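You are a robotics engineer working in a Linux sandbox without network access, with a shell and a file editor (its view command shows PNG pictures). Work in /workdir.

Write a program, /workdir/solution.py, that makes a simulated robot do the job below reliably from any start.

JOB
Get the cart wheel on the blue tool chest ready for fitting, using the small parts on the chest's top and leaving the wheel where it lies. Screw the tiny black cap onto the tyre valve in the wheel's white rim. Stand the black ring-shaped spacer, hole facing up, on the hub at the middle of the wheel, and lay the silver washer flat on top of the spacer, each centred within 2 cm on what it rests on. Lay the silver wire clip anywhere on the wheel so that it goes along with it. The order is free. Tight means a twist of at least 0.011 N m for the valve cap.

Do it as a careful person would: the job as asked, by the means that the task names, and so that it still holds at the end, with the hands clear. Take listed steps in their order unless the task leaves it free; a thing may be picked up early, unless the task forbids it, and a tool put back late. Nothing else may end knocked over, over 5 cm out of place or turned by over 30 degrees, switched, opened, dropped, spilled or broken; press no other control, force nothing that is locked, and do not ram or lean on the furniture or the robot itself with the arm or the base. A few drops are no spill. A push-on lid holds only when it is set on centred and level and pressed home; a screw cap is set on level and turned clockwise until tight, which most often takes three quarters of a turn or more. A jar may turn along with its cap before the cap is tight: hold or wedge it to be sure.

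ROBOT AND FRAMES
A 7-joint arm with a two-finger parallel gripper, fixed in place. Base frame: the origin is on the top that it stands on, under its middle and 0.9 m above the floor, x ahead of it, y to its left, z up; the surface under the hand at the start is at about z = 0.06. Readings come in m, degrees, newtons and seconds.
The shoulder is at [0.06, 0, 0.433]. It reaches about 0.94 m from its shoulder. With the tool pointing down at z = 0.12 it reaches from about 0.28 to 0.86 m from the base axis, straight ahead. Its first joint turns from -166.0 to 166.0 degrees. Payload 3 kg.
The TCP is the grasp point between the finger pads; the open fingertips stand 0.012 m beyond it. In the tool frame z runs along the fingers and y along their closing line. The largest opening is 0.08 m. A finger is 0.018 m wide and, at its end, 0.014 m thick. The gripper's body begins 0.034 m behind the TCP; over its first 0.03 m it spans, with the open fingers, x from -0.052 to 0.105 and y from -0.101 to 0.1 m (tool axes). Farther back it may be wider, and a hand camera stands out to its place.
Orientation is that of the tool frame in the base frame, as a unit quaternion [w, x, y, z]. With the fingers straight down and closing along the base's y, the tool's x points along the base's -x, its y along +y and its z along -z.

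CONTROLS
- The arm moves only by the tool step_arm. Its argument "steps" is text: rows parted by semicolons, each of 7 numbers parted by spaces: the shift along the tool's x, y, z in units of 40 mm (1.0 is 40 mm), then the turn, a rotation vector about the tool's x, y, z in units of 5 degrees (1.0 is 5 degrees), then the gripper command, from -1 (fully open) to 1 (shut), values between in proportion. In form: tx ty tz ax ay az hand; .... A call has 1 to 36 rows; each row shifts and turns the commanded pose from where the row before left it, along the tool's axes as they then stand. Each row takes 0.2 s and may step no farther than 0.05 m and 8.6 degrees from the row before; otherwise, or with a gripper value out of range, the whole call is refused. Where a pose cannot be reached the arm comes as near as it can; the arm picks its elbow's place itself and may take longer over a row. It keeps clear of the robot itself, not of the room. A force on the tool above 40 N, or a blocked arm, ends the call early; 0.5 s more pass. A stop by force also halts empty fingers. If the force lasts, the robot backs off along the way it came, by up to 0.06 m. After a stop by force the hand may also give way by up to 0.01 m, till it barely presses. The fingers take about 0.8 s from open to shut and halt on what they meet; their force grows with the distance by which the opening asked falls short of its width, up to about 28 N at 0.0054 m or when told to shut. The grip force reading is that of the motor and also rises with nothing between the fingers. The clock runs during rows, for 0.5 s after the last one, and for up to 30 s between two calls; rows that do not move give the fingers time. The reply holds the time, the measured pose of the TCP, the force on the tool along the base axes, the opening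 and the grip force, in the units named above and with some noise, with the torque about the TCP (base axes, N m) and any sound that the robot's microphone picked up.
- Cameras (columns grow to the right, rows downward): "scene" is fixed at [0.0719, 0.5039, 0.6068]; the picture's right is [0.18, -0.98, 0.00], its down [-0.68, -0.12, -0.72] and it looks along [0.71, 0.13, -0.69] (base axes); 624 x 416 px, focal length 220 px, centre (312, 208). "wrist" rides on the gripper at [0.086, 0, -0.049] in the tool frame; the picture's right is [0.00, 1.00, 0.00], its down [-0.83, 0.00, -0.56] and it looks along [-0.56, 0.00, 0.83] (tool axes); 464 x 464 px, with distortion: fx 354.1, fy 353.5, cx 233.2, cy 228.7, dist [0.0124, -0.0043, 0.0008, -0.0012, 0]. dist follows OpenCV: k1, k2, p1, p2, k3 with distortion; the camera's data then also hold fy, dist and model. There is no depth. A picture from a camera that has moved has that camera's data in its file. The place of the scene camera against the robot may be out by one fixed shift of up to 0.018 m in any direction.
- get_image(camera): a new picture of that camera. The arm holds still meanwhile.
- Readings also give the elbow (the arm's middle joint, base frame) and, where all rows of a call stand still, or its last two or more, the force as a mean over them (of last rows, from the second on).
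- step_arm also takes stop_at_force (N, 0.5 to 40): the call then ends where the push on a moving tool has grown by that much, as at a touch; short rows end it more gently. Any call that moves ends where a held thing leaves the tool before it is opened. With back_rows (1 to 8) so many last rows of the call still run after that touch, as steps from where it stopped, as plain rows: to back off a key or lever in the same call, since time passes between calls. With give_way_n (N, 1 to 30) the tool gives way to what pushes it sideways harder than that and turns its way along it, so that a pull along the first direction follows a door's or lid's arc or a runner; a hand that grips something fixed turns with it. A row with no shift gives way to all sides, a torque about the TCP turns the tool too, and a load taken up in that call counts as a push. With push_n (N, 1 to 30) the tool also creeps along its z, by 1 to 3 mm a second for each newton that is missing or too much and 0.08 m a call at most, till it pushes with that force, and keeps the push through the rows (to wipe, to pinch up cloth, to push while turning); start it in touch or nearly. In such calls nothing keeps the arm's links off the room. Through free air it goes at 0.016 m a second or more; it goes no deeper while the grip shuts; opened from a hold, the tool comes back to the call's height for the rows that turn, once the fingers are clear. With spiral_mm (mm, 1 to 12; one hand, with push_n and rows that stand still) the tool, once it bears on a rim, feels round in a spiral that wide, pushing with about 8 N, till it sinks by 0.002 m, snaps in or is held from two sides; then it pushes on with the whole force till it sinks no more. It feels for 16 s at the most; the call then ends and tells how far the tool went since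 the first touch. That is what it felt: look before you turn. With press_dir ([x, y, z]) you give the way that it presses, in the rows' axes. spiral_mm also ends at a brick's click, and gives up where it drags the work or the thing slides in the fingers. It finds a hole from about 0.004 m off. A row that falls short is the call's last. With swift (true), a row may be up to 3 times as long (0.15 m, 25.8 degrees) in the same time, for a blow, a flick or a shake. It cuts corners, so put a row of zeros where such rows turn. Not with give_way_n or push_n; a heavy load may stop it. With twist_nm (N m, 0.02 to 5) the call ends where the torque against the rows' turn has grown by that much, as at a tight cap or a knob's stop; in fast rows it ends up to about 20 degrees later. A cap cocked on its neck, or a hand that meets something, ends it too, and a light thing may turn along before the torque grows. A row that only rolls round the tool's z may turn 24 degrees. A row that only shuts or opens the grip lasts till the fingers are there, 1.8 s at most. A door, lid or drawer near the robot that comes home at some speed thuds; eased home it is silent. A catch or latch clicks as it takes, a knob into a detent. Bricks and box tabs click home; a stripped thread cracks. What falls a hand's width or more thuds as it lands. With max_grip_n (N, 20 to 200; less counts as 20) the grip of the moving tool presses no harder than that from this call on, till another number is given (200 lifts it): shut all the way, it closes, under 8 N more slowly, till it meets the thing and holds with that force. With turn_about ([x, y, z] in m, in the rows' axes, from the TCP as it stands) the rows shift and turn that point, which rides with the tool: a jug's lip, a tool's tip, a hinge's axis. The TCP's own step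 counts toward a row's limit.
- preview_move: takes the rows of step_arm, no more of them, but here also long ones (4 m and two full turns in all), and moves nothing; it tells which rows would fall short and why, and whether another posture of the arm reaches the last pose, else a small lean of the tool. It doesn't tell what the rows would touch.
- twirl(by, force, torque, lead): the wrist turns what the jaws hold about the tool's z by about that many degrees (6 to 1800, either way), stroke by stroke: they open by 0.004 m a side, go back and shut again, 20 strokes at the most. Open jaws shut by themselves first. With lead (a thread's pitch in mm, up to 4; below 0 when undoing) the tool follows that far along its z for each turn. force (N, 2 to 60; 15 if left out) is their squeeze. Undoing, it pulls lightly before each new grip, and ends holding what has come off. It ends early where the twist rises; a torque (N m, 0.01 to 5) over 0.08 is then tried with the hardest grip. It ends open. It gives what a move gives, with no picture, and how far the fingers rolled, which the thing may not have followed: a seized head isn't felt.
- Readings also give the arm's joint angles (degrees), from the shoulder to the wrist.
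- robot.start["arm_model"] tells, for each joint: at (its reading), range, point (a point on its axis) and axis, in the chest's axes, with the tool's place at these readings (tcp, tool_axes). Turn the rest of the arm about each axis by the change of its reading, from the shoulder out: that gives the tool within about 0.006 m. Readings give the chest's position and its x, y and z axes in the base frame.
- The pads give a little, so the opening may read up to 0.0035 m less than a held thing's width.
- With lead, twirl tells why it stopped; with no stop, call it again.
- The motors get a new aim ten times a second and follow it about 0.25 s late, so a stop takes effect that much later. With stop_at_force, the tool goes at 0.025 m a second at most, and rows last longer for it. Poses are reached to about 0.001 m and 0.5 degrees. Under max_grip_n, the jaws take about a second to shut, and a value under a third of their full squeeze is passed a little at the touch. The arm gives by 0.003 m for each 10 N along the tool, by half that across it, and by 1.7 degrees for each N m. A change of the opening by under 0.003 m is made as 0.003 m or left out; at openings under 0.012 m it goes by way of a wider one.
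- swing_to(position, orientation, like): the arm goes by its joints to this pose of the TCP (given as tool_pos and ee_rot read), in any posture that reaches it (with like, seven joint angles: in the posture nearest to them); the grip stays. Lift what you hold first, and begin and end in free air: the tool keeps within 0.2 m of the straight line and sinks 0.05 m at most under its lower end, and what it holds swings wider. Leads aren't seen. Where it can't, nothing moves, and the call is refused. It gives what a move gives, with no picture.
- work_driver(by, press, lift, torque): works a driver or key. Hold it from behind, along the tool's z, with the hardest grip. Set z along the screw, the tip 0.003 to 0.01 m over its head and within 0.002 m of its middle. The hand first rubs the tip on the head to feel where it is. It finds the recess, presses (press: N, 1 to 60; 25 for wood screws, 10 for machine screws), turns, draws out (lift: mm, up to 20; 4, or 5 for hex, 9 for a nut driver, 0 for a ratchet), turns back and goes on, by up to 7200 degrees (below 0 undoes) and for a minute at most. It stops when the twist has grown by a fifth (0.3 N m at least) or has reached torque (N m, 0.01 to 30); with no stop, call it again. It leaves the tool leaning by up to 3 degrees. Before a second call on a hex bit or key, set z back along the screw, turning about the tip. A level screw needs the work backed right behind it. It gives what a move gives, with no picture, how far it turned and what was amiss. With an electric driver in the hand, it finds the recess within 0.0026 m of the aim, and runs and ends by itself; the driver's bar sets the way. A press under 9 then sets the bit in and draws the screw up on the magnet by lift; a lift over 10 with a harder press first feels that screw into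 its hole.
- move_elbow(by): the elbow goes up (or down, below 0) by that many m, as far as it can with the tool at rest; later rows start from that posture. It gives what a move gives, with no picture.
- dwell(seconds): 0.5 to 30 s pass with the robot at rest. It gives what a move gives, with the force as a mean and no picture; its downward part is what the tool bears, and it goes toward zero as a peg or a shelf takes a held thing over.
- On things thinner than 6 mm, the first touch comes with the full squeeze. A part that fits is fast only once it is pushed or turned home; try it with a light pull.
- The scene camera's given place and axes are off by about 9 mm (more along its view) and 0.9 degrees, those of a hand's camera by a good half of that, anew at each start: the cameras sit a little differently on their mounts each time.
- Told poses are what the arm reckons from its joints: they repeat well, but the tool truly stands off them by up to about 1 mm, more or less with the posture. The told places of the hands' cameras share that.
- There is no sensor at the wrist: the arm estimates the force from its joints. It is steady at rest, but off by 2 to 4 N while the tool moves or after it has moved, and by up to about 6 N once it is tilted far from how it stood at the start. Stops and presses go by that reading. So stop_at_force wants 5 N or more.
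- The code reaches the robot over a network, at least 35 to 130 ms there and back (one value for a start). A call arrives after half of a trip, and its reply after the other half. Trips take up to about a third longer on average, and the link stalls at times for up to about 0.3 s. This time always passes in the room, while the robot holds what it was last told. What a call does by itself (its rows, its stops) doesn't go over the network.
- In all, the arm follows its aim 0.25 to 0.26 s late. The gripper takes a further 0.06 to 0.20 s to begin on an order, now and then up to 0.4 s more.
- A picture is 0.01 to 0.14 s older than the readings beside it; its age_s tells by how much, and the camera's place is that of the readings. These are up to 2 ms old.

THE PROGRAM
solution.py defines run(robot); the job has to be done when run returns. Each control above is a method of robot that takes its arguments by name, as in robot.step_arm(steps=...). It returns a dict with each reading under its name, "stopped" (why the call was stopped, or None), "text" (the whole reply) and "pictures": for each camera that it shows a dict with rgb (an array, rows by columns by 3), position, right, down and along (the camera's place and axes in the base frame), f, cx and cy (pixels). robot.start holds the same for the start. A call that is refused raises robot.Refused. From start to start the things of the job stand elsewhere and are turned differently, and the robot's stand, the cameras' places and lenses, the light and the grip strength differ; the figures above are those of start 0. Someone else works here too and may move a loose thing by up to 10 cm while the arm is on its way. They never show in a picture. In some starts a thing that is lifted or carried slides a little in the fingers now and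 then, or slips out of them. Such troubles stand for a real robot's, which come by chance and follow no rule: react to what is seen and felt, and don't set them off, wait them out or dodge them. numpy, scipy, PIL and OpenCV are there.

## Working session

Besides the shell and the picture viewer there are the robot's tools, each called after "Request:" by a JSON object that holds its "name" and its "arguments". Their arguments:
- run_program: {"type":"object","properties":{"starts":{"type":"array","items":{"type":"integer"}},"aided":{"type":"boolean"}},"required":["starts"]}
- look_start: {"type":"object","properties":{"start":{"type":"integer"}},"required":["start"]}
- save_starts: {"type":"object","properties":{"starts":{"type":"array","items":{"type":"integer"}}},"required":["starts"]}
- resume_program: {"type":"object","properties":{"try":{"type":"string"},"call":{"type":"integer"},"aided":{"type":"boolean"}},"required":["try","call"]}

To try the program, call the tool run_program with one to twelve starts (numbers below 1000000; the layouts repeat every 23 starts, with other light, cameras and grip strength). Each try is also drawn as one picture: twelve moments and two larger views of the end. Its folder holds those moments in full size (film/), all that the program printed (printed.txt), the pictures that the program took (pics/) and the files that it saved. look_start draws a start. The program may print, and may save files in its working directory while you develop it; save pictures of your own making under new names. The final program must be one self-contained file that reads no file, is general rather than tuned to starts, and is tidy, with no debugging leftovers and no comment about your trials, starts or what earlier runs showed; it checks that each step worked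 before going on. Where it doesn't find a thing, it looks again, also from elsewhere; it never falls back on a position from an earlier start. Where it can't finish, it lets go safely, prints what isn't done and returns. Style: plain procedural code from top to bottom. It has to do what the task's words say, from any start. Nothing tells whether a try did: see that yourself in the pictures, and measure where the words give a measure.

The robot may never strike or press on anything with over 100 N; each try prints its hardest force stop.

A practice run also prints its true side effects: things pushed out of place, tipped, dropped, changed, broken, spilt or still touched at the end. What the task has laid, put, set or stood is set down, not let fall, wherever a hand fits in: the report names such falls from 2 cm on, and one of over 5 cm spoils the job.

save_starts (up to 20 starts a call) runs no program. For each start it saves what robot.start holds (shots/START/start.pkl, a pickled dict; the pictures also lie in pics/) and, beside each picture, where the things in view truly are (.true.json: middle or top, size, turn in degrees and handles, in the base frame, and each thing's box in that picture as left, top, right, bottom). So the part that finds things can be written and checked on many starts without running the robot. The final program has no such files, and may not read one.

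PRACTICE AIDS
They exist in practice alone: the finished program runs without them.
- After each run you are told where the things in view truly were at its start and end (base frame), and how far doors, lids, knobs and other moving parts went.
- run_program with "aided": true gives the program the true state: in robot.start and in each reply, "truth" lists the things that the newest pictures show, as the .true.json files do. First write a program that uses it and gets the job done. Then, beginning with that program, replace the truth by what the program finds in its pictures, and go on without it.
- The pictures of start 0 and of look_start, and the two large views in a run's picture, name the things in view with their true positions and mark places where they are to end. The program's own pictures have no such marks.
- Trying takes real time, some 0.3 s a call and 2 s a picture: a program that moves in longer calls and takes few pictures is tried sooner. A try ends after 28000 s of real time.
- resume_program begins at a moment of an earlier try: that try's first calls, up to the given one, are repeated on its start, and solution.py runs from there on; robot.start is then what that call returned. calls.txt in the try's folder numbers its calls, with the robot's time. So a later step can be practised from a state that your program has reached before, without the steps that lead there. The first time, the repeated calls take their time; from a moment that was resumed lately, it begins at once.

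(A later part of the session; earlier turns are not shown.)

```bash
cd /workdir && cat dev/p1_core.py dev/p2_wheel.py
```

```text
"""Get the cart wheel ready for fitting: valve cap, spacer, washer and wire clip.

Lengths are in metres and angles in degrees, in the base frame. A pose of the hand is
[x, y, z, yaw, tilt]: yaw is the heading that the hand camera looks toward, and tilt leans the
fingers toward that heading. The dict `s` holds all that is known while the robot works.

A part is a dict with its kind, the point on the ground under its middle (pos), the way it rests
(stance), the heading of its length (angle) and how it was seen since it was last handled (seen).
The angle of a part on its side points to its top end. The clip may be turned about its length, and
the washer may lean on something (roll).
"""
import contextlib
import functools
import itertools

import cv2
import numpy as np
from scipy.ndimage import gaussian_filter1d, maximum_filter1d
from scipy.optimize import least_squares
from scipy.spatial.transform import Rotation

# The robot.
SHOULDER = np.array([0.06, 0.0, 0.433])
ARM_LENGTH = 0.7194                     # shoulder to wrist centre, stretched
WRIST_BACK, WRIST_ASIDE = 0.207, 0.088  # wrist centre, from the TCP
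FOREARM_R = 0.074
TURNS = (-110, 205)                     # yaws that the last joint allows, from the arm's heading
LEAN_OUT = ((0.3, 0.8), (7, 54))        # distances, and how far the fingers can lean outward there
TIP, PAD = 0.0125, 0.009                # fingertips beyond the TCP; half a finger's width
FINGER = ((TIP, 0.0, 0.014), (-0.010, 0.0, 0.016), (-0.016, 0.003, 0.022),   # z, inner y, outer y
          (-0.022, 0.006, 0.028), (-0.028, 0.009, 0.034), (-0.034, 0.012, 0.040))
CAMERA_AT = np.array([0.086, 0.0, -0.049])
CAMERA_ALONG = np.array([-0.562, 0.0, 0.827])

# The chest and the wheel; heights are above the chest's top.
NOMINAL_TOP = 0.06
MAT_HALF, LIP_W, LIP_H = np.array([0.332, 0.221]), 0.008, 0.010
CLEAR_H = 0.15                          # with the TCP this high the hand clears everything
HOVER = 0.10                            # height of the last look before a grasp
TYRE_R, TYRE_H, CREST_R = 0.166, 0.085, 0.12
RIM_R, RIM_H = 0.0823, 0.0732
HUB_H, BORE_R, DISH_H = 0.082, 0.0087, 0.047
VALVE_OFFSET, VALVE_H, VALVE_R = 0.052, 0.0725, 0.006
WHEEL_SHAPE = 0.001 * np.array([        # radius and height, from the hub over the dish to the tread
    (16.3, 82), (16.4, 47), (75, 47), (78, 72), (90, 76.8), (100, 81.7), (110, 85), (135, 85),
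    (141, 81.5), (151, 74), (159, 68), (166, 55), (166.1, 0)]).T

# The small parts.
RADIUS = {'cap': 0.00475, 'spacer': 0.012, 'washer': 0.015, 'clip': 0.0065}   # clip: half its waist
HEIGHT = {'cap': 0.012, 'spacer': 0.022, 'washer': 0.002, 'clip': 0.0026}
FLAT = ('washer', 'clip')               # these are silver; the others are black
HOLE_R = 0.0084                         # of the spacer and of the washer
CLIP_WIRE = 0.001 * np.array([          # from the middle of its waist
    (-21.3, -5.3), (17.0, -5.1), (23.4, -3.1), (26.2, 2.4), (23.3, 7.9), (16.7, 7.9), (9.4, -0.2),
    (7.5, -0.2), (5.0, 2.8), (-1.8, 5.3), (-12.0, 4.4), (-19.8, 9.2)])

# Tilts to try for a grasp, and the room to ask for: play at each finger, margin round the hand, and its cost.
TILTS = (*range(-48, -30, 6), *range(-30, 33, 2))
ROOMS = ((0.006, 0.007, 0), (0.005, 0.004, 10), (0.003, 0.002, 25), (0.0025, 0.0, 60))
# The hand's tilts at the grip and at the release that tip a part over; the last two only lay a standing one down.
SWINGS = ((-48, 28), (30, -48), (-42, 28), (28, -42), (-36, 28), (28, -36), (-26, 26), (26, -26))
# The camera's turn and tilt for looking the chest over, and the places to look at in the chest's axes.
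SURVEYS = (((180, -25), [(0.12, -0.1), (0.24, -0.1), (0.24, 0.1), (0.12, 0.1)]),
           ((90, -5), [(x, y) for y in (-0.12, 0.12) for x in (0.24, 0.08, -0.08, -0.24)]),
           ((0, -5), [(x, y) for y in (0.12, -0.12) for x in (-0.24, -0.08, 0.08, 0.24)]),
           ((-90, -5), [(x, y) for y in (-0.12, 0.12) for x in (0.24, 0.08, -0.08, -0.24)]))

UP = np.array([0.0, 0.0, 1.0])
RISE = np.array([0.0, 0.0, 1.0, 0.0, 0.0])


class Failed(Exception):
    """A step could not be carried out."""


class Lost(Failed):
    """A part is out of sight or out of reach, so that trying again is of little use."""


# ---------------------------------------------------------------- moving

def heading(angle):
    return np.array([np.cos(np.radians(angle)), np.sin(np.radians(angle)), 0.0])


def bearing(vector):
    return np.degrees(np.arctan2(vector[1], vector[0]))


def azimuth(point):
    return bearing(point[:2] - SHOULDER[:2])


def gap(a, b):
    """Level distance between points."""
    return np.linalg.norm(a[..., :2] - b[..., :2], axis=-1)


def at_height(point, z):
    """A point or a pose, moved to this height."""
    return np.r_[point[:2], z, point[3:]]


def attitude(yaw, tilt):
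    """The tool's axes, as columns."""
    (cy, ct), (sy, st) = np.cos(np.radians([yaw, tilt])), np.sin(np.radians([yaw, tilt]))
    return np.array([[-cy * ct, -sy, cy * st], [-sy * ct, cy, sy * st], [-st, 0.0, -ct]])


def on_hand(pose, points):
    """Where points that are given in the tool's axes lie at this pose."""
    return pose[:3] + points @ attitude(*pose[3:]).T


def pose_for(tool_point, point, yaw, tilt):
    """The pose that brings a point of the tool to a point in the room."""
    return np.r_[point - attitude(yaw, tilt) @ tool_point, yaw, tilt]


def tool_frame(s):
    w, x, y, z = s['reading']['ee_rot']
    return np.array(s['reading']['tool_pos']), Rotation.from_quat([x, y, z, w]).as_matrix()


def hand_pose(s):
    """The present pose, its yaw unwrapped the way that the last joint is wound."""
    pos, axes = tool_frame(s)
    wound = azimuth(pos) - s['reading']['joint angles'][6]
    yaw = wound + (bearing(axes[:, 1]) - 90.0 - wound + 180.0) % 360.0 - 180.0
    return np.r_[pos, yaw, np.degrees(np.arctan2(axes[:, 2] @ heading(yaw), -axes[2, 2]))]


def command(s, name, **arguments):
    s['reading'] = getattr(s['robot'], name)(**arguments)
    return s['reading']


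def send_rows(s, rows, **options):
    hand = np.clip(1.0 - s['opening'] / 0.04, -1.0, 1.0)
    steps = '; '.join(' '.join('%.5f' % v for v in [*row, hand]) for row in rows)
    return command(s, 'step_arm', steps=steps, **options)


def move(s, *poses, step=0.04, **options):
    """Go through these poses in straight lines. Returns why the move was stopped, or None."""
    pos, axes = s['aim'] or tool_frame(s)
    last, rows = np.r_[pos, hand_pose(s)[3:]], []
    for pose in poses:
        count = np.ceil(max(np.linalg.norm((pose - last)[:3]) / step, np.linalg.norm((pose - last)[3:]) / 7.5, 1))
        for last in np.linspace(last, pose, int(count) + 1)[1:]:
            after = attitude(*last[3:])
            turn = Rotation.from_matrix(axes.T @ after).as_rotvec(degrees=True)
            rows.append([*(axes.T @ (last[:3] - pos) / 0.04), *(turn / 5.0)])
            pos, axes = last[:3], after
    for first in range(0, len(rows), 36):
        reading = send_rows(s, rows[first:first + 36], **options)
        stopped = reading['stopped'] or next((key for key in reading if key.startswith('out of reach')), None)
        if stopped:
            s['aim'] = None
            return stopped
    # The rows add up on the commanded pose, which is tracked and kept near the measured one.
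    reached, reached_axes = tool_frame(s)
    lag = Rotation.from_matrix(axes.T @ reached_axes).as_rotvec()
    s['aim'] = (pos + 0.3 * (reached - pos), axes @ Rotation.from_rotvec(0.3 * lag).as_matrix())
    return None


def go(s, *poses, **options):
    """A move that has to arrive."""
    stopped = move(s, *poses, **options)
    if stopped:
        raise Failed('a move was ' + stopped.split(';')[0])


def set_opening(s, opening, **options):
    s['opening'] = opening
    send_rows(s, [[0.0] * 6], **options)


def wrist_centre(pose):
    along = attitude(*pose[3:])[:, 2]
    back = pose[:3] - WRIST_BACK * along - SHOULDER
    aside = back - (back @ along) * along
    return SHOULDER + back - WRIST_ASIDE * aside / np.linalg.norm(aside)


def reach_left(pose):
    """How much farther the arm could stretch with the hand in this pose."""
    return ARM_LENGTH - np.linalg.norm(wrist_centre(pose) - SHOULDER)


def within_reach(pose, spare):
    """The pose, drawn toward the robot till the arm has this much reach to spare."""
    for _ in range(60):
        if reach_left(pose) < spare:
            pose = pose - 0.005 * np.r_[heading(azimuth(pose)), 0.0, 0.0]
    return pose


def straighten(s):
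    """Swing the arm into its plain posture, the elbow in the upright plane through shoulder and hand."""
    here = hand_pose(s)
    move(s, at_height(here, max(here[2], s['top'] + CLEAR_H + 0.06)))
    if hand_pose(s)[2] < s['top'] + CLEAR_H:
        raise Failed('the hand is stuck')
    away, distance = azimuth(here), np.clip(gap(here, SHOULDER), 0.4, 0.55)
    turn = np.clip(here[3] - away, -90, 180)
    x, y, z, w = Rotation.from_matrix(attitude(away + turn, 0.0)).as_quat()
    command(s, 'swing_to', position=list(at_height(SHOULDER + distance * heading(away), s['top'] + 0.24)),
            orientation=[w, x, y, z], like=[away, 14, 0, 117, 0, 49, -turn])
    s['aim'] = None


def travel(s, pose):
    """Go to a pose through free air: up, across and down, turning well within reach."""
    if gap(hand_pose(s), pose) < 0.015 and np.linalg.norm((pose - hand_pose(s))[3:]) < 6:
        return go(s, pose)
    if abs(s['reading']['joint angles'][2]) > 35:
        straighten(s)
    start, end = (at_height(p, max(p[2], s['top'] + CLEAR_H)) for p in (hand_pose(s), pose))
    count = int(np.linalg.norm((end - start)[3:]) / 21) + 2
    return go(s, start, *(within_reach(p, 0.01) for p in np.linspace(start, end, count)[1:-1]), end, pose)


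# ---------------------------------------------------------------- cameras

def make_view(picture, mount=np.zeros(6)):
    """A picture freed of lens distortion; 'tone' is its log brightness, NaN where nothing is seen."""
    lens = np.array([[picture['f'], 0.0, picture['cx']],
                     [0.0, picture.get('fy', picture['f']), picture['cy']], [0.0, 0.0, 1.0]])
    maps = cv2.initUndistortRectifyMap(lens, np.array(picture.get('dist', np.zeros(5)), float), None, lens,
                                       picture['rgb'].shape[1::-1], cv2.CV_32FC1)
    rgb = cv2.remap(picture['rgb'], *maps, cv2.INTER_CUBIC, borderMode=cv2.BORDER_REPLICATE).astype(np.float32)
    view = {'rgb': rgb, 'tone': np.log(cv2.GaussianBlur(rgb.mean(axis=2), (0, 0), 0.7) + 10), 'lens': lens,
            'told_origin': np.array(picture['position'], float),
            'told_axes': np.column_stack([picture[k] for k in ('right', 'down', 'along')])}
    return remount(view, mount)


def remount(view, mount):
    """The view with the camera's mounting error (a shift and a turn) applied."""
    return dict(view, origin=view['told_origin'] + view['told_axes'] @ mount[:3],
                axes=view['told_axes'] @ Rotation.from_rotvec(mount[3:]).as_matrix())


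def blank(view, points):
    """The view without the convex solid that these points span."""
    ahead = points[(points - view['origin']) @ view['axes'][:, 2] > 0.015]
    if len(ahead) < 3:
        return view
    outline = cv2.convexHull(project(view, ahead).round().astype(np.int32))
    return dict(view, tone=cv2.fillConvexPoly(view['tone'].copy(), outline, np.nan))


def look(s):
    """A view from the hand camera, without the fingers."""
    view = make_view(s['robot'].get_image(camera='wrist')['pictures']['wrist'], s['mount'])
    half = s['reading']['gripper_width'] / 2
    for side in (-1, 1):
        for ends in zip(FINGER, FINGER[1:]):
            corners = [(x, side * (half + y), z + 0.0015) for z, inner, outer in ends
                       for y in (inner - 0.001, outer + 0.002) for x in (-0.012, 0.012)]
            view = blank(view, on_hand(hand_pose(s), np.array(corners)))
    return view


def look_at(s, point, turn, tilt, distance):
    """A view of a point; `turn` is the yaw counted from the heading of the arm."""
    pose = pose_for(CAMERA_AT + distance * CAMERA_ALONG, point, azimuth(point) + turn, tilt)
    travel(s, within_reach(pose, 0.015))
    return look(s)


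def project(view, points):
    rays = (points - view['origin']).astype(np.float32) @ (view['axes'] @ view['lens'].T).astype(np.float32)
    return rays[..., :2] / np.maximum(rays[..., 2:], 1e-4)


def on_level(view, pixels, z):
    """Where the rays through these pixels meet the level plane at height z."""
    rays = np.column_stack([pixels, np.ones(len(pixels))]) @ (view['axes'] @ np.linalg.inv(view['lens'])).T
    return view['origin'] + rays * ((z - view['origin'][2]) / rays[:, 2])[:, None]


def sample(image, pixels):
    """The image's values at these pixels, NaN outside it."""
    table = np.clip(pixels, -9, 9999).astype(np.float32).reshape(-1, pixels.shape[-2], 2)
    return cv2.remap(image, table, None, cv2.INTER_LINEAR, borderValue=np.nan).reshape(pixels.shape[:-1])


def tone_at(view, points):
    return sample(view['tone'], project(view, points))


def level_grid(centre, half, cell):
    ticks = cell * np.arange(-round(half / cell), round(half / cell) + 1)
    x, y = np.meshgrid(centre[0] + ticks, centre[1] + ticks)
    return np.stack([x, y, np.full_like(x, centre[2])], axis=-1)


def arc(radius, z, angles):
    angles = np.radians(angles)
    return np.column_stack([radius * np.cos(angles), radius * np.sin(angles), z + 0 * angles])


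def ring(centre, radius, count):
    return centre + arc(radius, 0.0, np.arange(count) * 360 / count)


def circle_edge(view, centre, radius, sign, span, count):
    """Pixels of the edge found within `span` pixels of a level circle's image.

    sign is 1 where the picture gets brighter outward and -1 where it gets darker.
    """
    guess = project(view, ring(centre, radius, count))
    normal = (np.roll(guess, -1, axis=0) - np.roll(guess, 1, axis=0))[:, ::-1] * [1, -1]
    normal /= np.linalg.norm(normal, axis=1, keepdims=True) + 1e-9
    normal *= np.sign(np.sum((guess - guess.mean(axis=0)) * normal))
    offsets = np.arange(-span - 2, span + 2.1, 0.25)
    profile = np.exp(sample(view['tone'], guess[:, None] + offsets[:, None] * normal[:, None]))
    slope = np.nan_to_num(4 * sign * gaussian_filter1d(profile, 2, axis=1, order=1, mode='nearest')[:, 8:-8])
    best = np.clip(slope.argmax(axis=1), 1, slope.shape[1] - 2)
    before, peak, after = (slope[np.arange(count), best + k] for k in (-1, 0, 1))
    fine = 0.125 * (after - before) / np.maximum(2 * peak - before - after, 1e-6)
    found = guess + (offsets[8:-8][best] + np.clip(fine, -0.25, 0.25))[:, None] * normal
    return found[(peak >= np.maximum(before, after)) & (before * after > 0) & (peak > max(1.5, np.median(peak) / 4))]


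def fit_circle(view, centre, radius, sign, spans, count=96):
    """Fit a level circle to an edge; returns its centre, its radius and the share of its edge that fits."""
    for span in spans:
        edge = circle_edge(view, centre, radius, sign, span, count)
        if len(edge) < count / 4:
            return centre, radius, 0.0
        points = on_level(view, edge, centre[2])[:, :2]
        fit = least_squares(lambda c: np.linalg.norm(points - c[:2], axis=1) - c[2], [*centre[:2], radius],
                            loss='cauchy', f_scale=0.0002 * span, x_scale=0.001)
        centre, radius = at_height(fit.x, centre[2]), fit.x[2]
    return centre, radius, np.sum(np.abs(fit.fun) < 0.001) / count


def contrasts(view, pattern, places, softness):
    """How well each pair of a pattern holds at these places, from -1 to 1.

    A pattern is two arrays of points: those of the first should look lighter than their partners.
    """
    light, dark = (tone_at(view, places + points) for points in pattern)
    return np.nan_to_num(np.tanh((light - dark) / softness))


def best_shift(view, pattern, centre, half, cell, softness=0.25):
    """Slide a pattern over a level square; returns the best place and its score."""
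    places = level_grid(centre, half, cell).reshape(-1, 1, 3)
    score = contrasts(view, pattern, places, softness).mean(axis=1)
    weight = np.clip(score - score.max() + 0.04 * abs(score.max()) + 1e-6, 0.0, None)
    weight *= np.linalg.norm(places[:, 0] - places[score.argmax(), 0], axis=1) < 3.1 * cell
    return at_height(weight @ places[:, 0] / weight.sum(), centre[2]), float(score.max())


# ---------------------------------------------------------------- the wheel

def rim_candidates(view, top):
    """Places within reach where a white disc lies in a black ring: (contrast, centre), best first."""
    cell = 0.004
    grid = level_grid([0.2, 0.0, top + RIM_H + 0.005], 0.8, cell)
    image = cv2.GaussianBlur(tone_at(view, grid), (5, 5), 1.2)
    steps = []
    for angle in range(0, 360, 22):
        shifted = [np.roll(image, -np.round(r / cell * heading(angle)[1::-1]).astype(int), (0, 1))
                   for r in (0.035, 0.066, 0.100, 0.125)]
        steps.append((shifted[0] + shifted[1]) / 2 - np.maximum(shifted[2], shifted[3]))
    steps = np.sort(np.nan_to_num(steps), axis=0)
    score = cv2.GaussianBlur(steps[2:9].mean(axis=0), (0, 0), 1.0)
    distance = gap(grid, SHOULDER)
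    peaks = (score == cv2.dilate(score, np.ones((31, 31), np.uint8))) & (score > 0.25)
    peaks &= (distance > 0.25) & (distance < 0.75)
    found = [(float(c), at_height(p, top + RIM_H)) for c, p in zip(score[peaks], grid[peaks])]
    return sorted(found, key=lambda item: -item[0])


def fit_rim(view, guess):
    """The rim's centre in a view that shows most of it, and how much nearer to it the camera is than it seems."""
    near = [c for _, c in rim_candidates(view, guess[2] - RIM_H) if gap(c, guess) < 0.2]
    if not near:
        return None, 0.0
    radii = RIM_R * np.linspace(0.8, 1.2, 9)
    edges = [[ring(np.zeros(3), radius + aside, 48) for aside in (-0.005, 0.005)] for radius in radii]
    fits = [best_shift(view, edge, near[0], 0.04, 0.003) for edge in edges]
    best = np.argmax([score for _, score in fits])
    centre, radius, share = fit_circle(view, fits[best][0], radii[best], -1, (16, 8, 4))
    return (centre, np.linalg.norm(view['origin'] - centre) * (1 - RIM_R / radius)) if share > 0.5 else (None, 0.0)


def find_wheel(s):
    """Bring the hand camera over the wheel; returns what fit_rim tells from there.

    While the wheel is not seen, the hand looks round from high up, out of the scene camera's way.
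    """
    start = s['robot'].start
    views, tried = [make_view(picture) for picture in start['pictures'].values()], []
    post = at_height(np.array(start['tool_pos']), 0.65)
    for turn in (0, -55, -105, 50, 100, 150, 200, None):
        found = [item for view in views for item in rim_candidates(view, NOMINAL_TOP)
                 if all(gap(item[1], place) > 0.1 for place in tried)]
        contrast, place = max(found, key=lambda item: item[0], default=(0.0, None))
        if contrast > (0.5 if turn is None and not tried else 0.7):
            tried.append(place)
            for side in (0, 0, 90):
                centre, nearer = fit_rim(look_at(s, place, side, -25, 0.27), place)
                if centre is not None and gap(centre, place) < 0.06:
                    return centre, nearer
                place = place if centre is None else centre
        if turn is not None:
            travel(s, np.r_[post, azimuth(post) + turn, 0.0])
            views += [make_view(s['robot'].get_image(camera='scene')['pictures']['scene']), look(s)]
    raise Failed('the wheel was not found')


def adjust_mount(views, mount, centre):
    """Refine the camera's mounting error and the rim's centre on several views of the wheel."""
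    unknown = np.r_[mount, centre]
    circles = ((RIM_R, 0.0, -1, 120), (BORE_R, HUB_H - RIM_H, 1, 36))
    for span in (80, 50, 25, 12, 5, 3):
        edges = [(view, radius, rise, circle_edge(remount(view, unknown[:6]), unknown[6:] + rise * UP,
                                                  radius, sign, span, count))
                 for view in views for radius, rise, sign, count in circles[:1 if span > 12 else 2]]

        def misfit(u):
            return np.concatenate([u[:6] * [0.05, 0.05, 0.05, 0.02, 0.02, 0.02]] + [
                np.linalg.norm(on_level(remount(view, u[:6]), edge, u[8] + rise)[:, :2] - u[6:8], axis=1) - radius
                for view, radius, rise, edge in edges if len(edge)])
        fit = least_squares(misfit, unknown, loss='cauchy', f_scale=0.0001 * span, x_scale=0.001)
        unknown = fit.x
    return unknown[:6], unknown[6:], np.sum(np.abs(fit.fun) < 0.0007) / (156 * len(views))


def valve_bearing(views, wheel):
    """The direction from the hub to the valve's black stem, and how clearly it stands out."""
    angles = np.arange(0, 360, 0.25)
    darkness = []
    for view in views:
        feet = ring(wheel, VALVE_OFFSET, len(angles))
        aside = np.cross(feet - view['origin'], UP)
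        aside /= np.linalg.norm(aside, axis=1, keepdims=True)
        stem = feet[:, None] + np.array([0.056, 0.058, 0.060, 0.062])[:, None] * UP
        levels = [tone_at(view, stem + offset * aside[:, None]).mean(axis=1)
                  for offset in (-0.0060, -0.0028, 0.0, 0.0028, 0.0060)]
        contrast = np.minimum(levels[0], levels[4]) - np.max(levels[1:4], axis=0)
        darkness.append(np.nan_to_num(contrast).clip(0))
    score = gaussian_filter1d(np.mean(darkness, axis=0), 4, mode='wrap')
    return angles[score.argmax()], score.max()


def valve_tip(s):
    return s['wheel'] + VALVE_OFFSET * heading(s['valve_angle']) + VALVE_H * UP


def measure_wheel(s):
    """Find the wheel and its valve, and calibrate the hand camera on it."""
    for _ in range(3):
        centre, nearer = find_wheel(s)
        views = [look_at(s, centre, *pose) for pose in ((0, -34, 0.22), (-60, 0, 0.19), (0, 0, 0.18),
                                                        (90, 0, 0.19), (180, 0, 0.18), (180, -15, 0.25))]
        mount, centre, share = adjust_mount(views, s['mount'] + nearer * np.eye(6)[2], centre)
        wheel = centre - RIM_H * UP
        angle, contrast = valve_bearing([remount(view, mount) for view in views], wheel)
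        if share > 0.6 and contrast > 0.3:
            s.update(mount=mount, wheel=wheel, top=wheel[2], valve_angle=angle, before=None)
            return [remount(view, mount) for view in views]
    raise Failed('the wheel could not be measured')


# ---------------------------------------------------------------- the chest

def blue_ridges(view, grid, cell):
    """How much bluer than its surroundings each point of the grid is."""
    blue = np.log((view['rgb'][..., 2] + 12) / (view['rgb'][..., 0] + 12))
    image = sample(cv2.GaussianBlur(blue, (0, 0), 0.8), project(view, grid))
    seen = np.isfinite(tone_at(view, grid))
    size = 2 * int(0.02 / cell) + 1
    ridge = cv2.morphologyEx(np.where(seen, image, 9.0), cv2.MORPH_TOPHAT, np.ones((size, size), np.uint8))
    return np.clip(ridge - 0.08, 0.0, 0.3) * seen, seen


def lip_points(chest, count=160):
    """Points along the middle of the chest's lip; chest is (x, y, heading)."""
    along = np.linspace(-1, 1, count // 4)
    one = np.ones_like(along)
    square = np.vstack([np.c_[along, one], np.c_[along, -one], np.c_[one, along], np.c_[-one, along]])
    axes = np.array([heading(chest[2]), heading(chest[2] + 90)])[:, :2]
    return chest[:2] + square * (MAT_HALF + LIP_W / 2) @ axes


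def on_chest(chest, points):
    """Points in the chest's own axes."""
    axes = np.array([heading(chest[2]), heading(chest[2] + 90)])[:, :2]
    return (np.asarray(points)[..., :2] - chest[:2]) @ axes.T


def inside_lip(chest, points):
    """How far inside the lip the points lie."""
    return np.min(MAT_HALF - np.abs(on_chest(chest, points)), axis=-1)


def fit_chest(s, views, guess=None):
    """Fit the rectangle of the blue lip around the wheel; returns its x, y and heading."""
    cell, half = (0.005 if guess is None else 0.002), 0.75
    grid = level_grid(s['wheel'] + 0.7 * LIP_H * UP, half, cell)
    maps = [blue_ridges(view, grid, cell) for view in views]
    ridge = sum(m[0] for m in maps) / np.maximum(sum(m[1].astype(np.float32) for m in maps), 1)
    if guess is None:
        stages = [(0.012, (0.27, 0.15), 0.01, 90, 3), (0.006, (0.02, 0.02), 0.004, 3, 1)]
        guess = np.r_[s['wheel'][:2], 0.0]
    else:
        stages = [(0.006, (0.048, 0.048), 0.006, 4, 1), (0.003, (0.006, 0.006), 0.001, 1, 0.2)]
    for blur, spans, step, swing, swing_step in stages:
        smooth = cv2.GaussianBlur(ridge, (0, 0), blur / cell)
        shifts = np.stack(np.meshgrid(*[np.arange(-d, d + step / 2, step) for d in spans]), -1).reshape(-1, 2)
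        options = []
        for angle in guess[2] + np.arange(-swing, swing + swing_step / 2, swing_step):
            centres = guess[:2] + shifts @ np.array([heading(angle), heading(angle + 90)])[:, :2]
            points = centres[:, None] + lip_points(np.array([0.0, 0.0, angle]))
            support = np.nan_to_num(sample(smooth, (points - grid[0, 0, :2]) / cell)).mean(axis=1)
            options.append((support.max(), np.r_[centres[support.argmax()], angle]))
        guess = max(options, key=lambda option: option[0])[1]
    if on_chest(guess, s['wheel'])[0] > 0:
        guess[2] += 180.0
    return guess
```

```bash
cd /workdir && cat dev/p3_parts.py
```

```text
# ---------------------------------------------------------------- upright parts on the mat

# A part's greatest thickness and its spread, in cells of the grid over the mat, and how many spots to try for it.
SPOT = {'cap': (13, 2, 8), 'spacer': (27, 5, 6), 'washer': (9, 8, 4), 'clip': (5, 8, 3)}
SEARCH = {'cap': 0.012, 'spacer': 0.024, 'washer': 0.018, 'clip': 0.03}     # from a spot to a part's middle
LEAST_SCORE = {'cap': 0.52, 'spacer': 0.55, 'washer': 0.6, 'clip': 0.5}


def clip_wire(part, count, sight=UP):
    """Points along the clip's wire, from its pos, and the normals there that run across a line of sight."""
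    lengths = np.r_[0, np.cumsum(np.linalg.norm(np.diff(CLIP_WIRE, axis=0), axis=1))]
    along = np.linspace(0.001, lengths[-1] - 0.001, count)
    wire = np.column_stack([np.interp(along, lengths, CLIP_WIRE[:, k]) for k in (0, 1)])
    wire = wire @ [heading(part['angle']), heading(part['roll'])[:2] @ [heading(part['angle'] + 90), UP]]
    normal = np.cross(np.gradient(wire, axis=0), sight)
    return wire - wire[:, 2].min() * UP, normal / np.linalg.norm(normal, axis=1, keepdims=True)


def outline(part):
    """Level discs that cover a part: their centres and their radius."""
    if part['kind'] == 'clip':
        return part['pos'] + clip_wire(part, 20)[0], 0.002
    return part['pos'][None], np.hypot(RADIUS[part['kind']], HEIGHT[part['kind']] / 2 * (part['stance'] == 'lying'))


def part_axis(part):
    lean = np.radians(90 if part['stance'] == 'lying' else part['roll'] * (part['kind'] == 'washer'))
    return np.sin(lean) * heading(part['angle']) + np.cos(lean) * UP


def stature(part):
    axis = part_axis(part)
    return 2 * RADIUS[part['kind']] * np.hypot(*axis[:2]) + HEIGHT[part['kind']] * axis[2]


def middle(part):
    return part['pos'] + stature(part) / 2 * UP


def part_pattern(view, part, blur):
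    """Light and dark points on either side of a part's edges, `blur` metres from them."""
    kind = part['kind']
    radius, height = RADIUS[kind], HEIGHT[kind]
    sight = view['origin'] - part['pos']
    around = np.arange(0, 360, 15)
    hole = (arc(HOLE_R + blur, height, around), arc(HOLE_R - blur, height, around))
    if kind == 'clip':
        wire, normal = clip_wire(part, 40)
        wire = wire + height / 2 * UP
        pairs = [(wire, wire + side * (height / 2 + 1.3 * blur) * normal) for side in (-1, 1)]
    elif kind == 'washer':
        pairs = [hole, (arc(radius - blur, height, around), arc(radius + blur, height / 2, around))]
    else:
        # A black cylinder: its side is darker than both its top and the ground.
        near, far = bearing(sight) + np.linspace(-70, 70, 9), bearing(sight) + np.linspace(90, 270, 6)
        levels, flanks = np.repeat(np.linspace(0.05, 0.7, 5) * height, 2), bearing(sight) + np.tile([-90, 90], 5)
        flat = radius if kind == 'spacer' else radius - 0.00075
        pairs = [(arc(flat - blur, height, near), arc(radius + blur, height - 2 * (radius - flat), near))]
        if kind == 'spacer':
            pairs += [hole, (arc(radius + 0.008, 0.0, near), arc(HOLE_R - 1.5 * blur, height, near + 180))]
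        else:
            pairs += [(arc(flat - blur, height, far), arc(flat + blur, height, far))]
        if kind == 'cap' or np.hypot(*sight[:2]) > 0.3 * sight[2]:
            pairs += [(arc(radius + blur, levels, flanks), arc(radius - blur, levels, flanks)),
                      (arc(radius + 1.3 * blur, 0.0, near), arc(radius - 1.3 * blur, 0.0, near))]
    return tuple(np.vstack(points) for points in zip(*pairs))


def match_part(view, kind, place, half):
    """The best fit of a kind of part within `half` metres of a place on a level surface."""
    pixel = np.linalg.norm(view['origin'] - place) / view['lens'][0, 0]
    blur = max(1.6 * pixel, 0.0007)
    soft = dict(view, tone=cv2.GaussianBlur(view['tone'], (0, 0), max(0.0008 / pixel, 0.3)))
    part = {'kind': kind, 'pos': place, 'stance': 'upright', 'angle': 0.0, 'roll': 0}
    stages = [(soft, max(blur, 0.0015), half, 0.0015, range(0, 360, 9)),
              (view, blur, 0.0024, 0.0006, range(-6, 7, 3)), (view, blur, 0.0008, 0.0002, range(-2, 3))]
    for seen, offset, span, cell, turns in stages:
        trials = [part]
        if kind == 'clip':
            rolls = (0, 180) if seen is soft else (part['roll'],)
            trials = [dict(part, angle=part['angle'] + turn, roll=roll) for turn in turns for roll in rolls]
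        fits = [best_shift(seen, part_pattern(view, trial, offset), part['pos'], span, cell, 0.6) for trial in trials]
        best = np.argmax([score for _, score in fits])
        part = dict(trials[best], pos=fits[best][0])
    held = np.sort(contrasts(view, part_pattern(view, part, blur), part['pos'], 0.25))
    score = held[:len(held) // 2].mean() if kind in FLAT else held.mean()
    if kind == 'cap':
        eye, turns = bearing(view['origin'] - place), np.linspace(-165, 165, 12)
        ground = arc(0.01, HEIGHT[kind] * (abs(turns) > 90), eye + turns)
        side = arc(RADIUS[kind], HEIGHT[kind] / 2, eye + turns / 4)
        score = min(score, np.percentile(contrasts(view, (ground, side), part['pos'], 0.15), 30))
    return dict(part, score=float(score), seen='from afar')


def peaks_on(grid, strength, least):
    """The places on a grid where a strength peaks above this least value, the strongest first."""
    peaks = (strength == cv2.dilate(strength, np.ones((15, 15), np.uint8))) & (strength > least)
    return grid[peaks][np.argsort(-strength[peaks])]


def spots(view, grid, kind):
    """The places on a level grid where something as small and as light or dark as this part shows."""
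    width, spread, count = SPOT[kind]
    tone = tone_at(view, grid)
    seen = np.isfinite(tone)
    image = np.where(seen, tone if kind in FLAT else -tone, 9.0)
    excess = cv2.morphologyEx(image, cv2.MORPH_TOPHAT, np.ones((width, width), np.uint8))
    strength = cv2.GaussianBlur(np.clip(excess - 0.1, 0.0, 0.5) * seen, (0, 0), spread)
    return peaks_on(grid, strength, 0.015)[:count]


def without_wheel(s, view):
    tyre = ((0.0, 0.135), (0.025, 0.168), (0.07, 0.168), (TYRE_H, 0.14))
    return blank(view, np.vstack([ring(s['wheel'] + z * UP, radius, 72) for z, radius in tyre]))


def without_parts(view, parts):
    for part in parts:
        centres, radius = outline(part)
        view = blank(view, np.vstack([ring(centre + z * UP, radius + 0.002, 16)
                                      for centre in centres for z in (0.0, stature(part))]))
    return view


def on_wheel(s, point):
    return point[2] > s['top'] + LIP_H


def in_dish(s, point):
    return gap(point, s['wheel']) < RIM_R


def mat_only(s, view):
    """The view with nothing left in it but the mat and what lies on it, and a grid over the mat."""
    view = without_wheel(s, view)
    rows, columns = np.indices(view['tone'].shape)
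    for z in (0.0, LIP_H):
        ground = on_level(view, np.column_stack([columns.ravel(), rows.ravel()]), s['top'] + z)
        view['tone'] = np.where(inside_lip(s['chest'], ground).reshape(rows.shape) > 0.002, view['tone'], np.nan)
    return view, level_grid(at_height(s['chest'], s['top']), 0.41, 0.0015)


def parts_on_mat(s, view, kinds):
    """The parts of these kinds that a view shows upright on the chest's mat."""
    view, grid = mat_only(s, view)
    found = {}
    for kind in (k for k in ('washer', 'spacer', 'clip', 'cap') if k in kinds):
        for place in spots(view, grid, kind):
            part = match_part(view, kind, place, SEARCH[kind])
            if part['score'] > found.get(kind, {'score': LEAST_SCORE[kind]})['score']:
                found[kind] = part
            if part['score'] > 0.9:
                break
        if kind in found:
            view = without_parts(view, [found[kind]])
    return found


# ---------------------------------------------------------------- parts that lie anyhow

def visible_edges(part, eye):
    """Points on the edges that a part shows to an eye, from its pos, and short stretches along them."""
    kind, centre = part['kind'], stature(part) / 2 * UP
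    sight = eye - part['pos'] - centre
    if kind == 'clip':
        wire, normal = clip_wire(part, 30, sight)
        aside = normal * HEIGHT[kind] / 2
        return centre + np.vstack([wire - aside, wire + aside]), np.tile(np.gradient(wire, axis=0), (2, 1))
    axis = part_axis(part)
    end = axis * HEIGHT[kind] / 2 * (1 if axis @ sight > 0 else -1)
    side = np.cross(axis, sight) / (np.linalg.norm(np.cross(axis, sight)) + 1e-9)
    turns = np.radians(np.arange(7.5, 360, 15))[:, None]
    spokes = np.cos(turns) * side + np.sin(turns) * np.cross(side, axis)
    chords = np.cross(spokes, axis) * np.radians(15)
    edges = [(end + RADIUS[kind] * spokes, RADIUS[kind] * chords)]
    if kind != 'cap' and abs(axis @ sight) > 0.3 * np.linalg.norm(sight):
        edges.append((end + HOLE_R * spokes, HOLE_R * chords))
    facing = spokes @ sight > RADIUS[kind]
    if kind != 'washer' and facing.any():
        edges.append((RADIUS[kind] * spokes[facing] - end, RADIUS[kind] * chords[facing]))
        steps = np.linspace(-5 / 6, 5 / 6, 6)[:, None] * end
        edges += [(steps + way * RADIUS[kind] * side, np.tile(end / 3, (6, 1))) for way in (-1, 1)]
        if part['stance'] == 'lying':
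            # The shine on its back runs along it.
            edges += [(steps + RADIUS[kind] * spoke, np.tile(end / 18, (6, 1))) for spoke in spokes[facing][1::2]]
    points, stretches = (np.vstack(column) for column in zip(*edges))
    return centre + points, stretches


def grain(view):
    """The sharp edges in a view, as vectors at twice their angle, near 1 in length where they are clear."""
    level = np.sqrt(np.exp(view['tone']))
    slopes = np.dstack([cv2.Sobel(level, cv2.CV_32F, 0, 1), cv2.Sobel(level, cv2.CV_32F, 1, 0)])
    seen = np.isfinite(slopes).all(axis=2)
    slopes = np.nan_to_num(slopes)
    down, right = np.moveaxis(slopes - cv2.GaussianBlur(slopes, (0, 0), 3), 2, 0) * seen
    power = down ** 2 + right ** 2
    noise = 3 * np.median(power[seen]) if seen.any() else 1.0
    scale = power + noise + 0.1 * cv2.GaussianBlur(power, (0, 0), 6) + 1e-6
    return np.dstack([down ** 2 - right ** 2, -2 * down * right]) / scale[..., None]


def alignment(view, field, part, places):
    """How well a view's edges follow those of a part at these places, and the share of them that is in sight."""
    points, stretches = visible_edges(part, view['origin'])
    runs = (project(view, part['pos'] + points + stretches) - project(view, part['pos'] + points)) @ [1, 1j]
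    length = np.abs(runs) + 1e-6
    wanted = runs ** 2 / length / length.sum()
    pixels = project(view, places[:, None] + points)
    seen = cv2.remap(field, pixels, None, cv2.INTER_LINEAR)
    return (seen[..., 0] @ wanted.real + seen[..., 1] @ wanted.imag,
            np.isfinite(sample(view['tone'], pixels)) @ length / length.sum())


def stances(kind, place):
    """The ways that a part can rest at a place, the upright one first."""
    part = {'kind': kind, 'pos': place, 'stance': 'upright', 'angle': 0.0, 'roll': 0}
    if kind == 'clip':
        return [dict(part, angle=angle, roll=roll) for angle in range(0, 360, 10) for roll in (0, 90, 180, 270)]
    return [part] + [dict(part, stance='lying', angle=angle) for angle in range(0, 180, 15) if kind != 'washer']


def match_edges(views, trials, half):
    """The one of these trial parts that best fits the edges in the views, moved by up to `half` metres."""
    fields = [grain(view) for view in views]
    pixels = [np.linalg.norm(view['origin'] - trials[0]['pos']) / view['lens'][0, 0] for view in views]
    for blur, span, cell, turn, keep in ((0.001, half, 0.0015, 5, 3), (0.0005, 0.0015, 0.0005, 2, 1),
                                         (0.0003, 0.0005, 0.00025, 0, 1)):
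        soft = [cv2.GaussianBlur(field, (0, 0), max(blur / pixel, 0.5)) for field, pixel in zip(fields, pixels)]
        fits = []
        for trial in trials:
            places = level_grid(trial['pos'], span, cell).reshape(-1, 3)
            total, sight = np.sum([alignment(view, field, trial, places) for view, field in zip(views, soft)], axis=0)
            score = total / np.maximum(sight, 1.5)
            fits.append(dict(trial, pos=places[score.argmax()], score=float(score.max())))
        fits = sorted(fits, key=lambda fit: -fit['score'])[:keep]
        trials = [dict(fit, angle=fit['angle'] + k * turn) for fit in fits for k in (-1, 0, 1)]
    return fits[0]


def hollow_on_top(views, cap):
    """Whether the middle of a standing cap's top is darker than its edge."""
    pattern = [ring(HEIGHT['cap'] * UP, radius, 16) for radius in (0.004, 0.0015)]
    held = np.concatenate([contrasts(view, pattern, cap['pos'], 0.3) for view in views])
    return held.sum() > 0.65 * np.count_nonzero(held)


def oddities(s, view, kind):
    """The places where a view shows something on the mat that is neither another part nor one straight edge."""
    view, grid = mat_only(s, view)
    field = cv2.GaussianBlur(grain(without_parts(view, s['parts'].values())), (0, 0), 1.5)
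    pixels = project(view, grid + HEIGHT[kind] / 2 * UP)
    edges = np.nan_to_num(np.dstack([sample(layer, pixels) for layer in cv2.split(field)]))
    size = np.linalg.norm(edges, axis=2)
    total, common = (cv2.GaussianBlur(image, (0, 0), SPOT[kind][1] + 1)
                     for image in (size ** 2, edges * size[..., None]))
    return peaks_on(grid, total - 0.8 * np.linalg.norm(common, axis=2), 0.045)[:3]


def changes(s):
    """The places on the wheel that look different now from when a step was last found done."""
    grid = level_grid(s['wheel'], 0.16, 0.001)
    grid[..., 2] += np.interp(gap(grid, s['wheel']), *WHEEL_SHAPE)
    kernel, total, count = np.ones((3, 3), np.uint8), 0.0, 0.0
    for views in zip(s['before'], s['views']):
        before, now = (tone_at(view, grid + 0.003 * UP) for view in views)
        seen = cv2.erode(np.isfinite(before + now).astype(np.float32), kernel)
        before, now = np.nan_to_num(before), np.nan_to_num(now)
        now = now - cv2.GaussianBlur((now - before) * seen, (0, 0), 12) / (cv2.GaussianBlur(seen, (0, 0), 12) + 1e-6)
        change = np.maximum(now - cv2.dilate(before, kernel), cv2.erode(before, kernel) - now)
        total, count = total + np.clip(change - 0.03, 0.0, 0.2) * seen, count + seen
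    strength = cv2.GaussianBlur(total / np.maximum(count, 1.0) * (gap(grid, s['wheel']) < 0.145), (0, 0), 5)
    print('changes', [(p - s['wheel'], strength[(grid == p).all(axis=2)]) for p in peaks_on(grid, strength, 0.002)[:4]])  # DEBUG
    return peaks_on(grid, strength, 0.008)[:2]


def brass_shows(s, views):
    """Whether the valve's tip is yellower than the rim, as it is without its cap."""
    excess = []
    for view in views:
        yellow = np.log((view['rgb'][..., 0] + 20) / (view['rgb'][..., 2] + 20))
        side = bearing(view['origin'] - valve_tip(s)) + np.tile([-40, 0, 40], 3)
        tip = valve_tip(s) + arc(0.0037, np.repeat([-0.0045, -0.003, -0.0015], 3), side)
        rim = ring(s['wheel'] + 0.045 * UP, 0.04, 24)
        excess.append(np.mean(sample(yellow, project(view, tip))) - np.median(sample(yellow, project(view, rim))))
    return not np.nanmedian(excess) < 0.3
```

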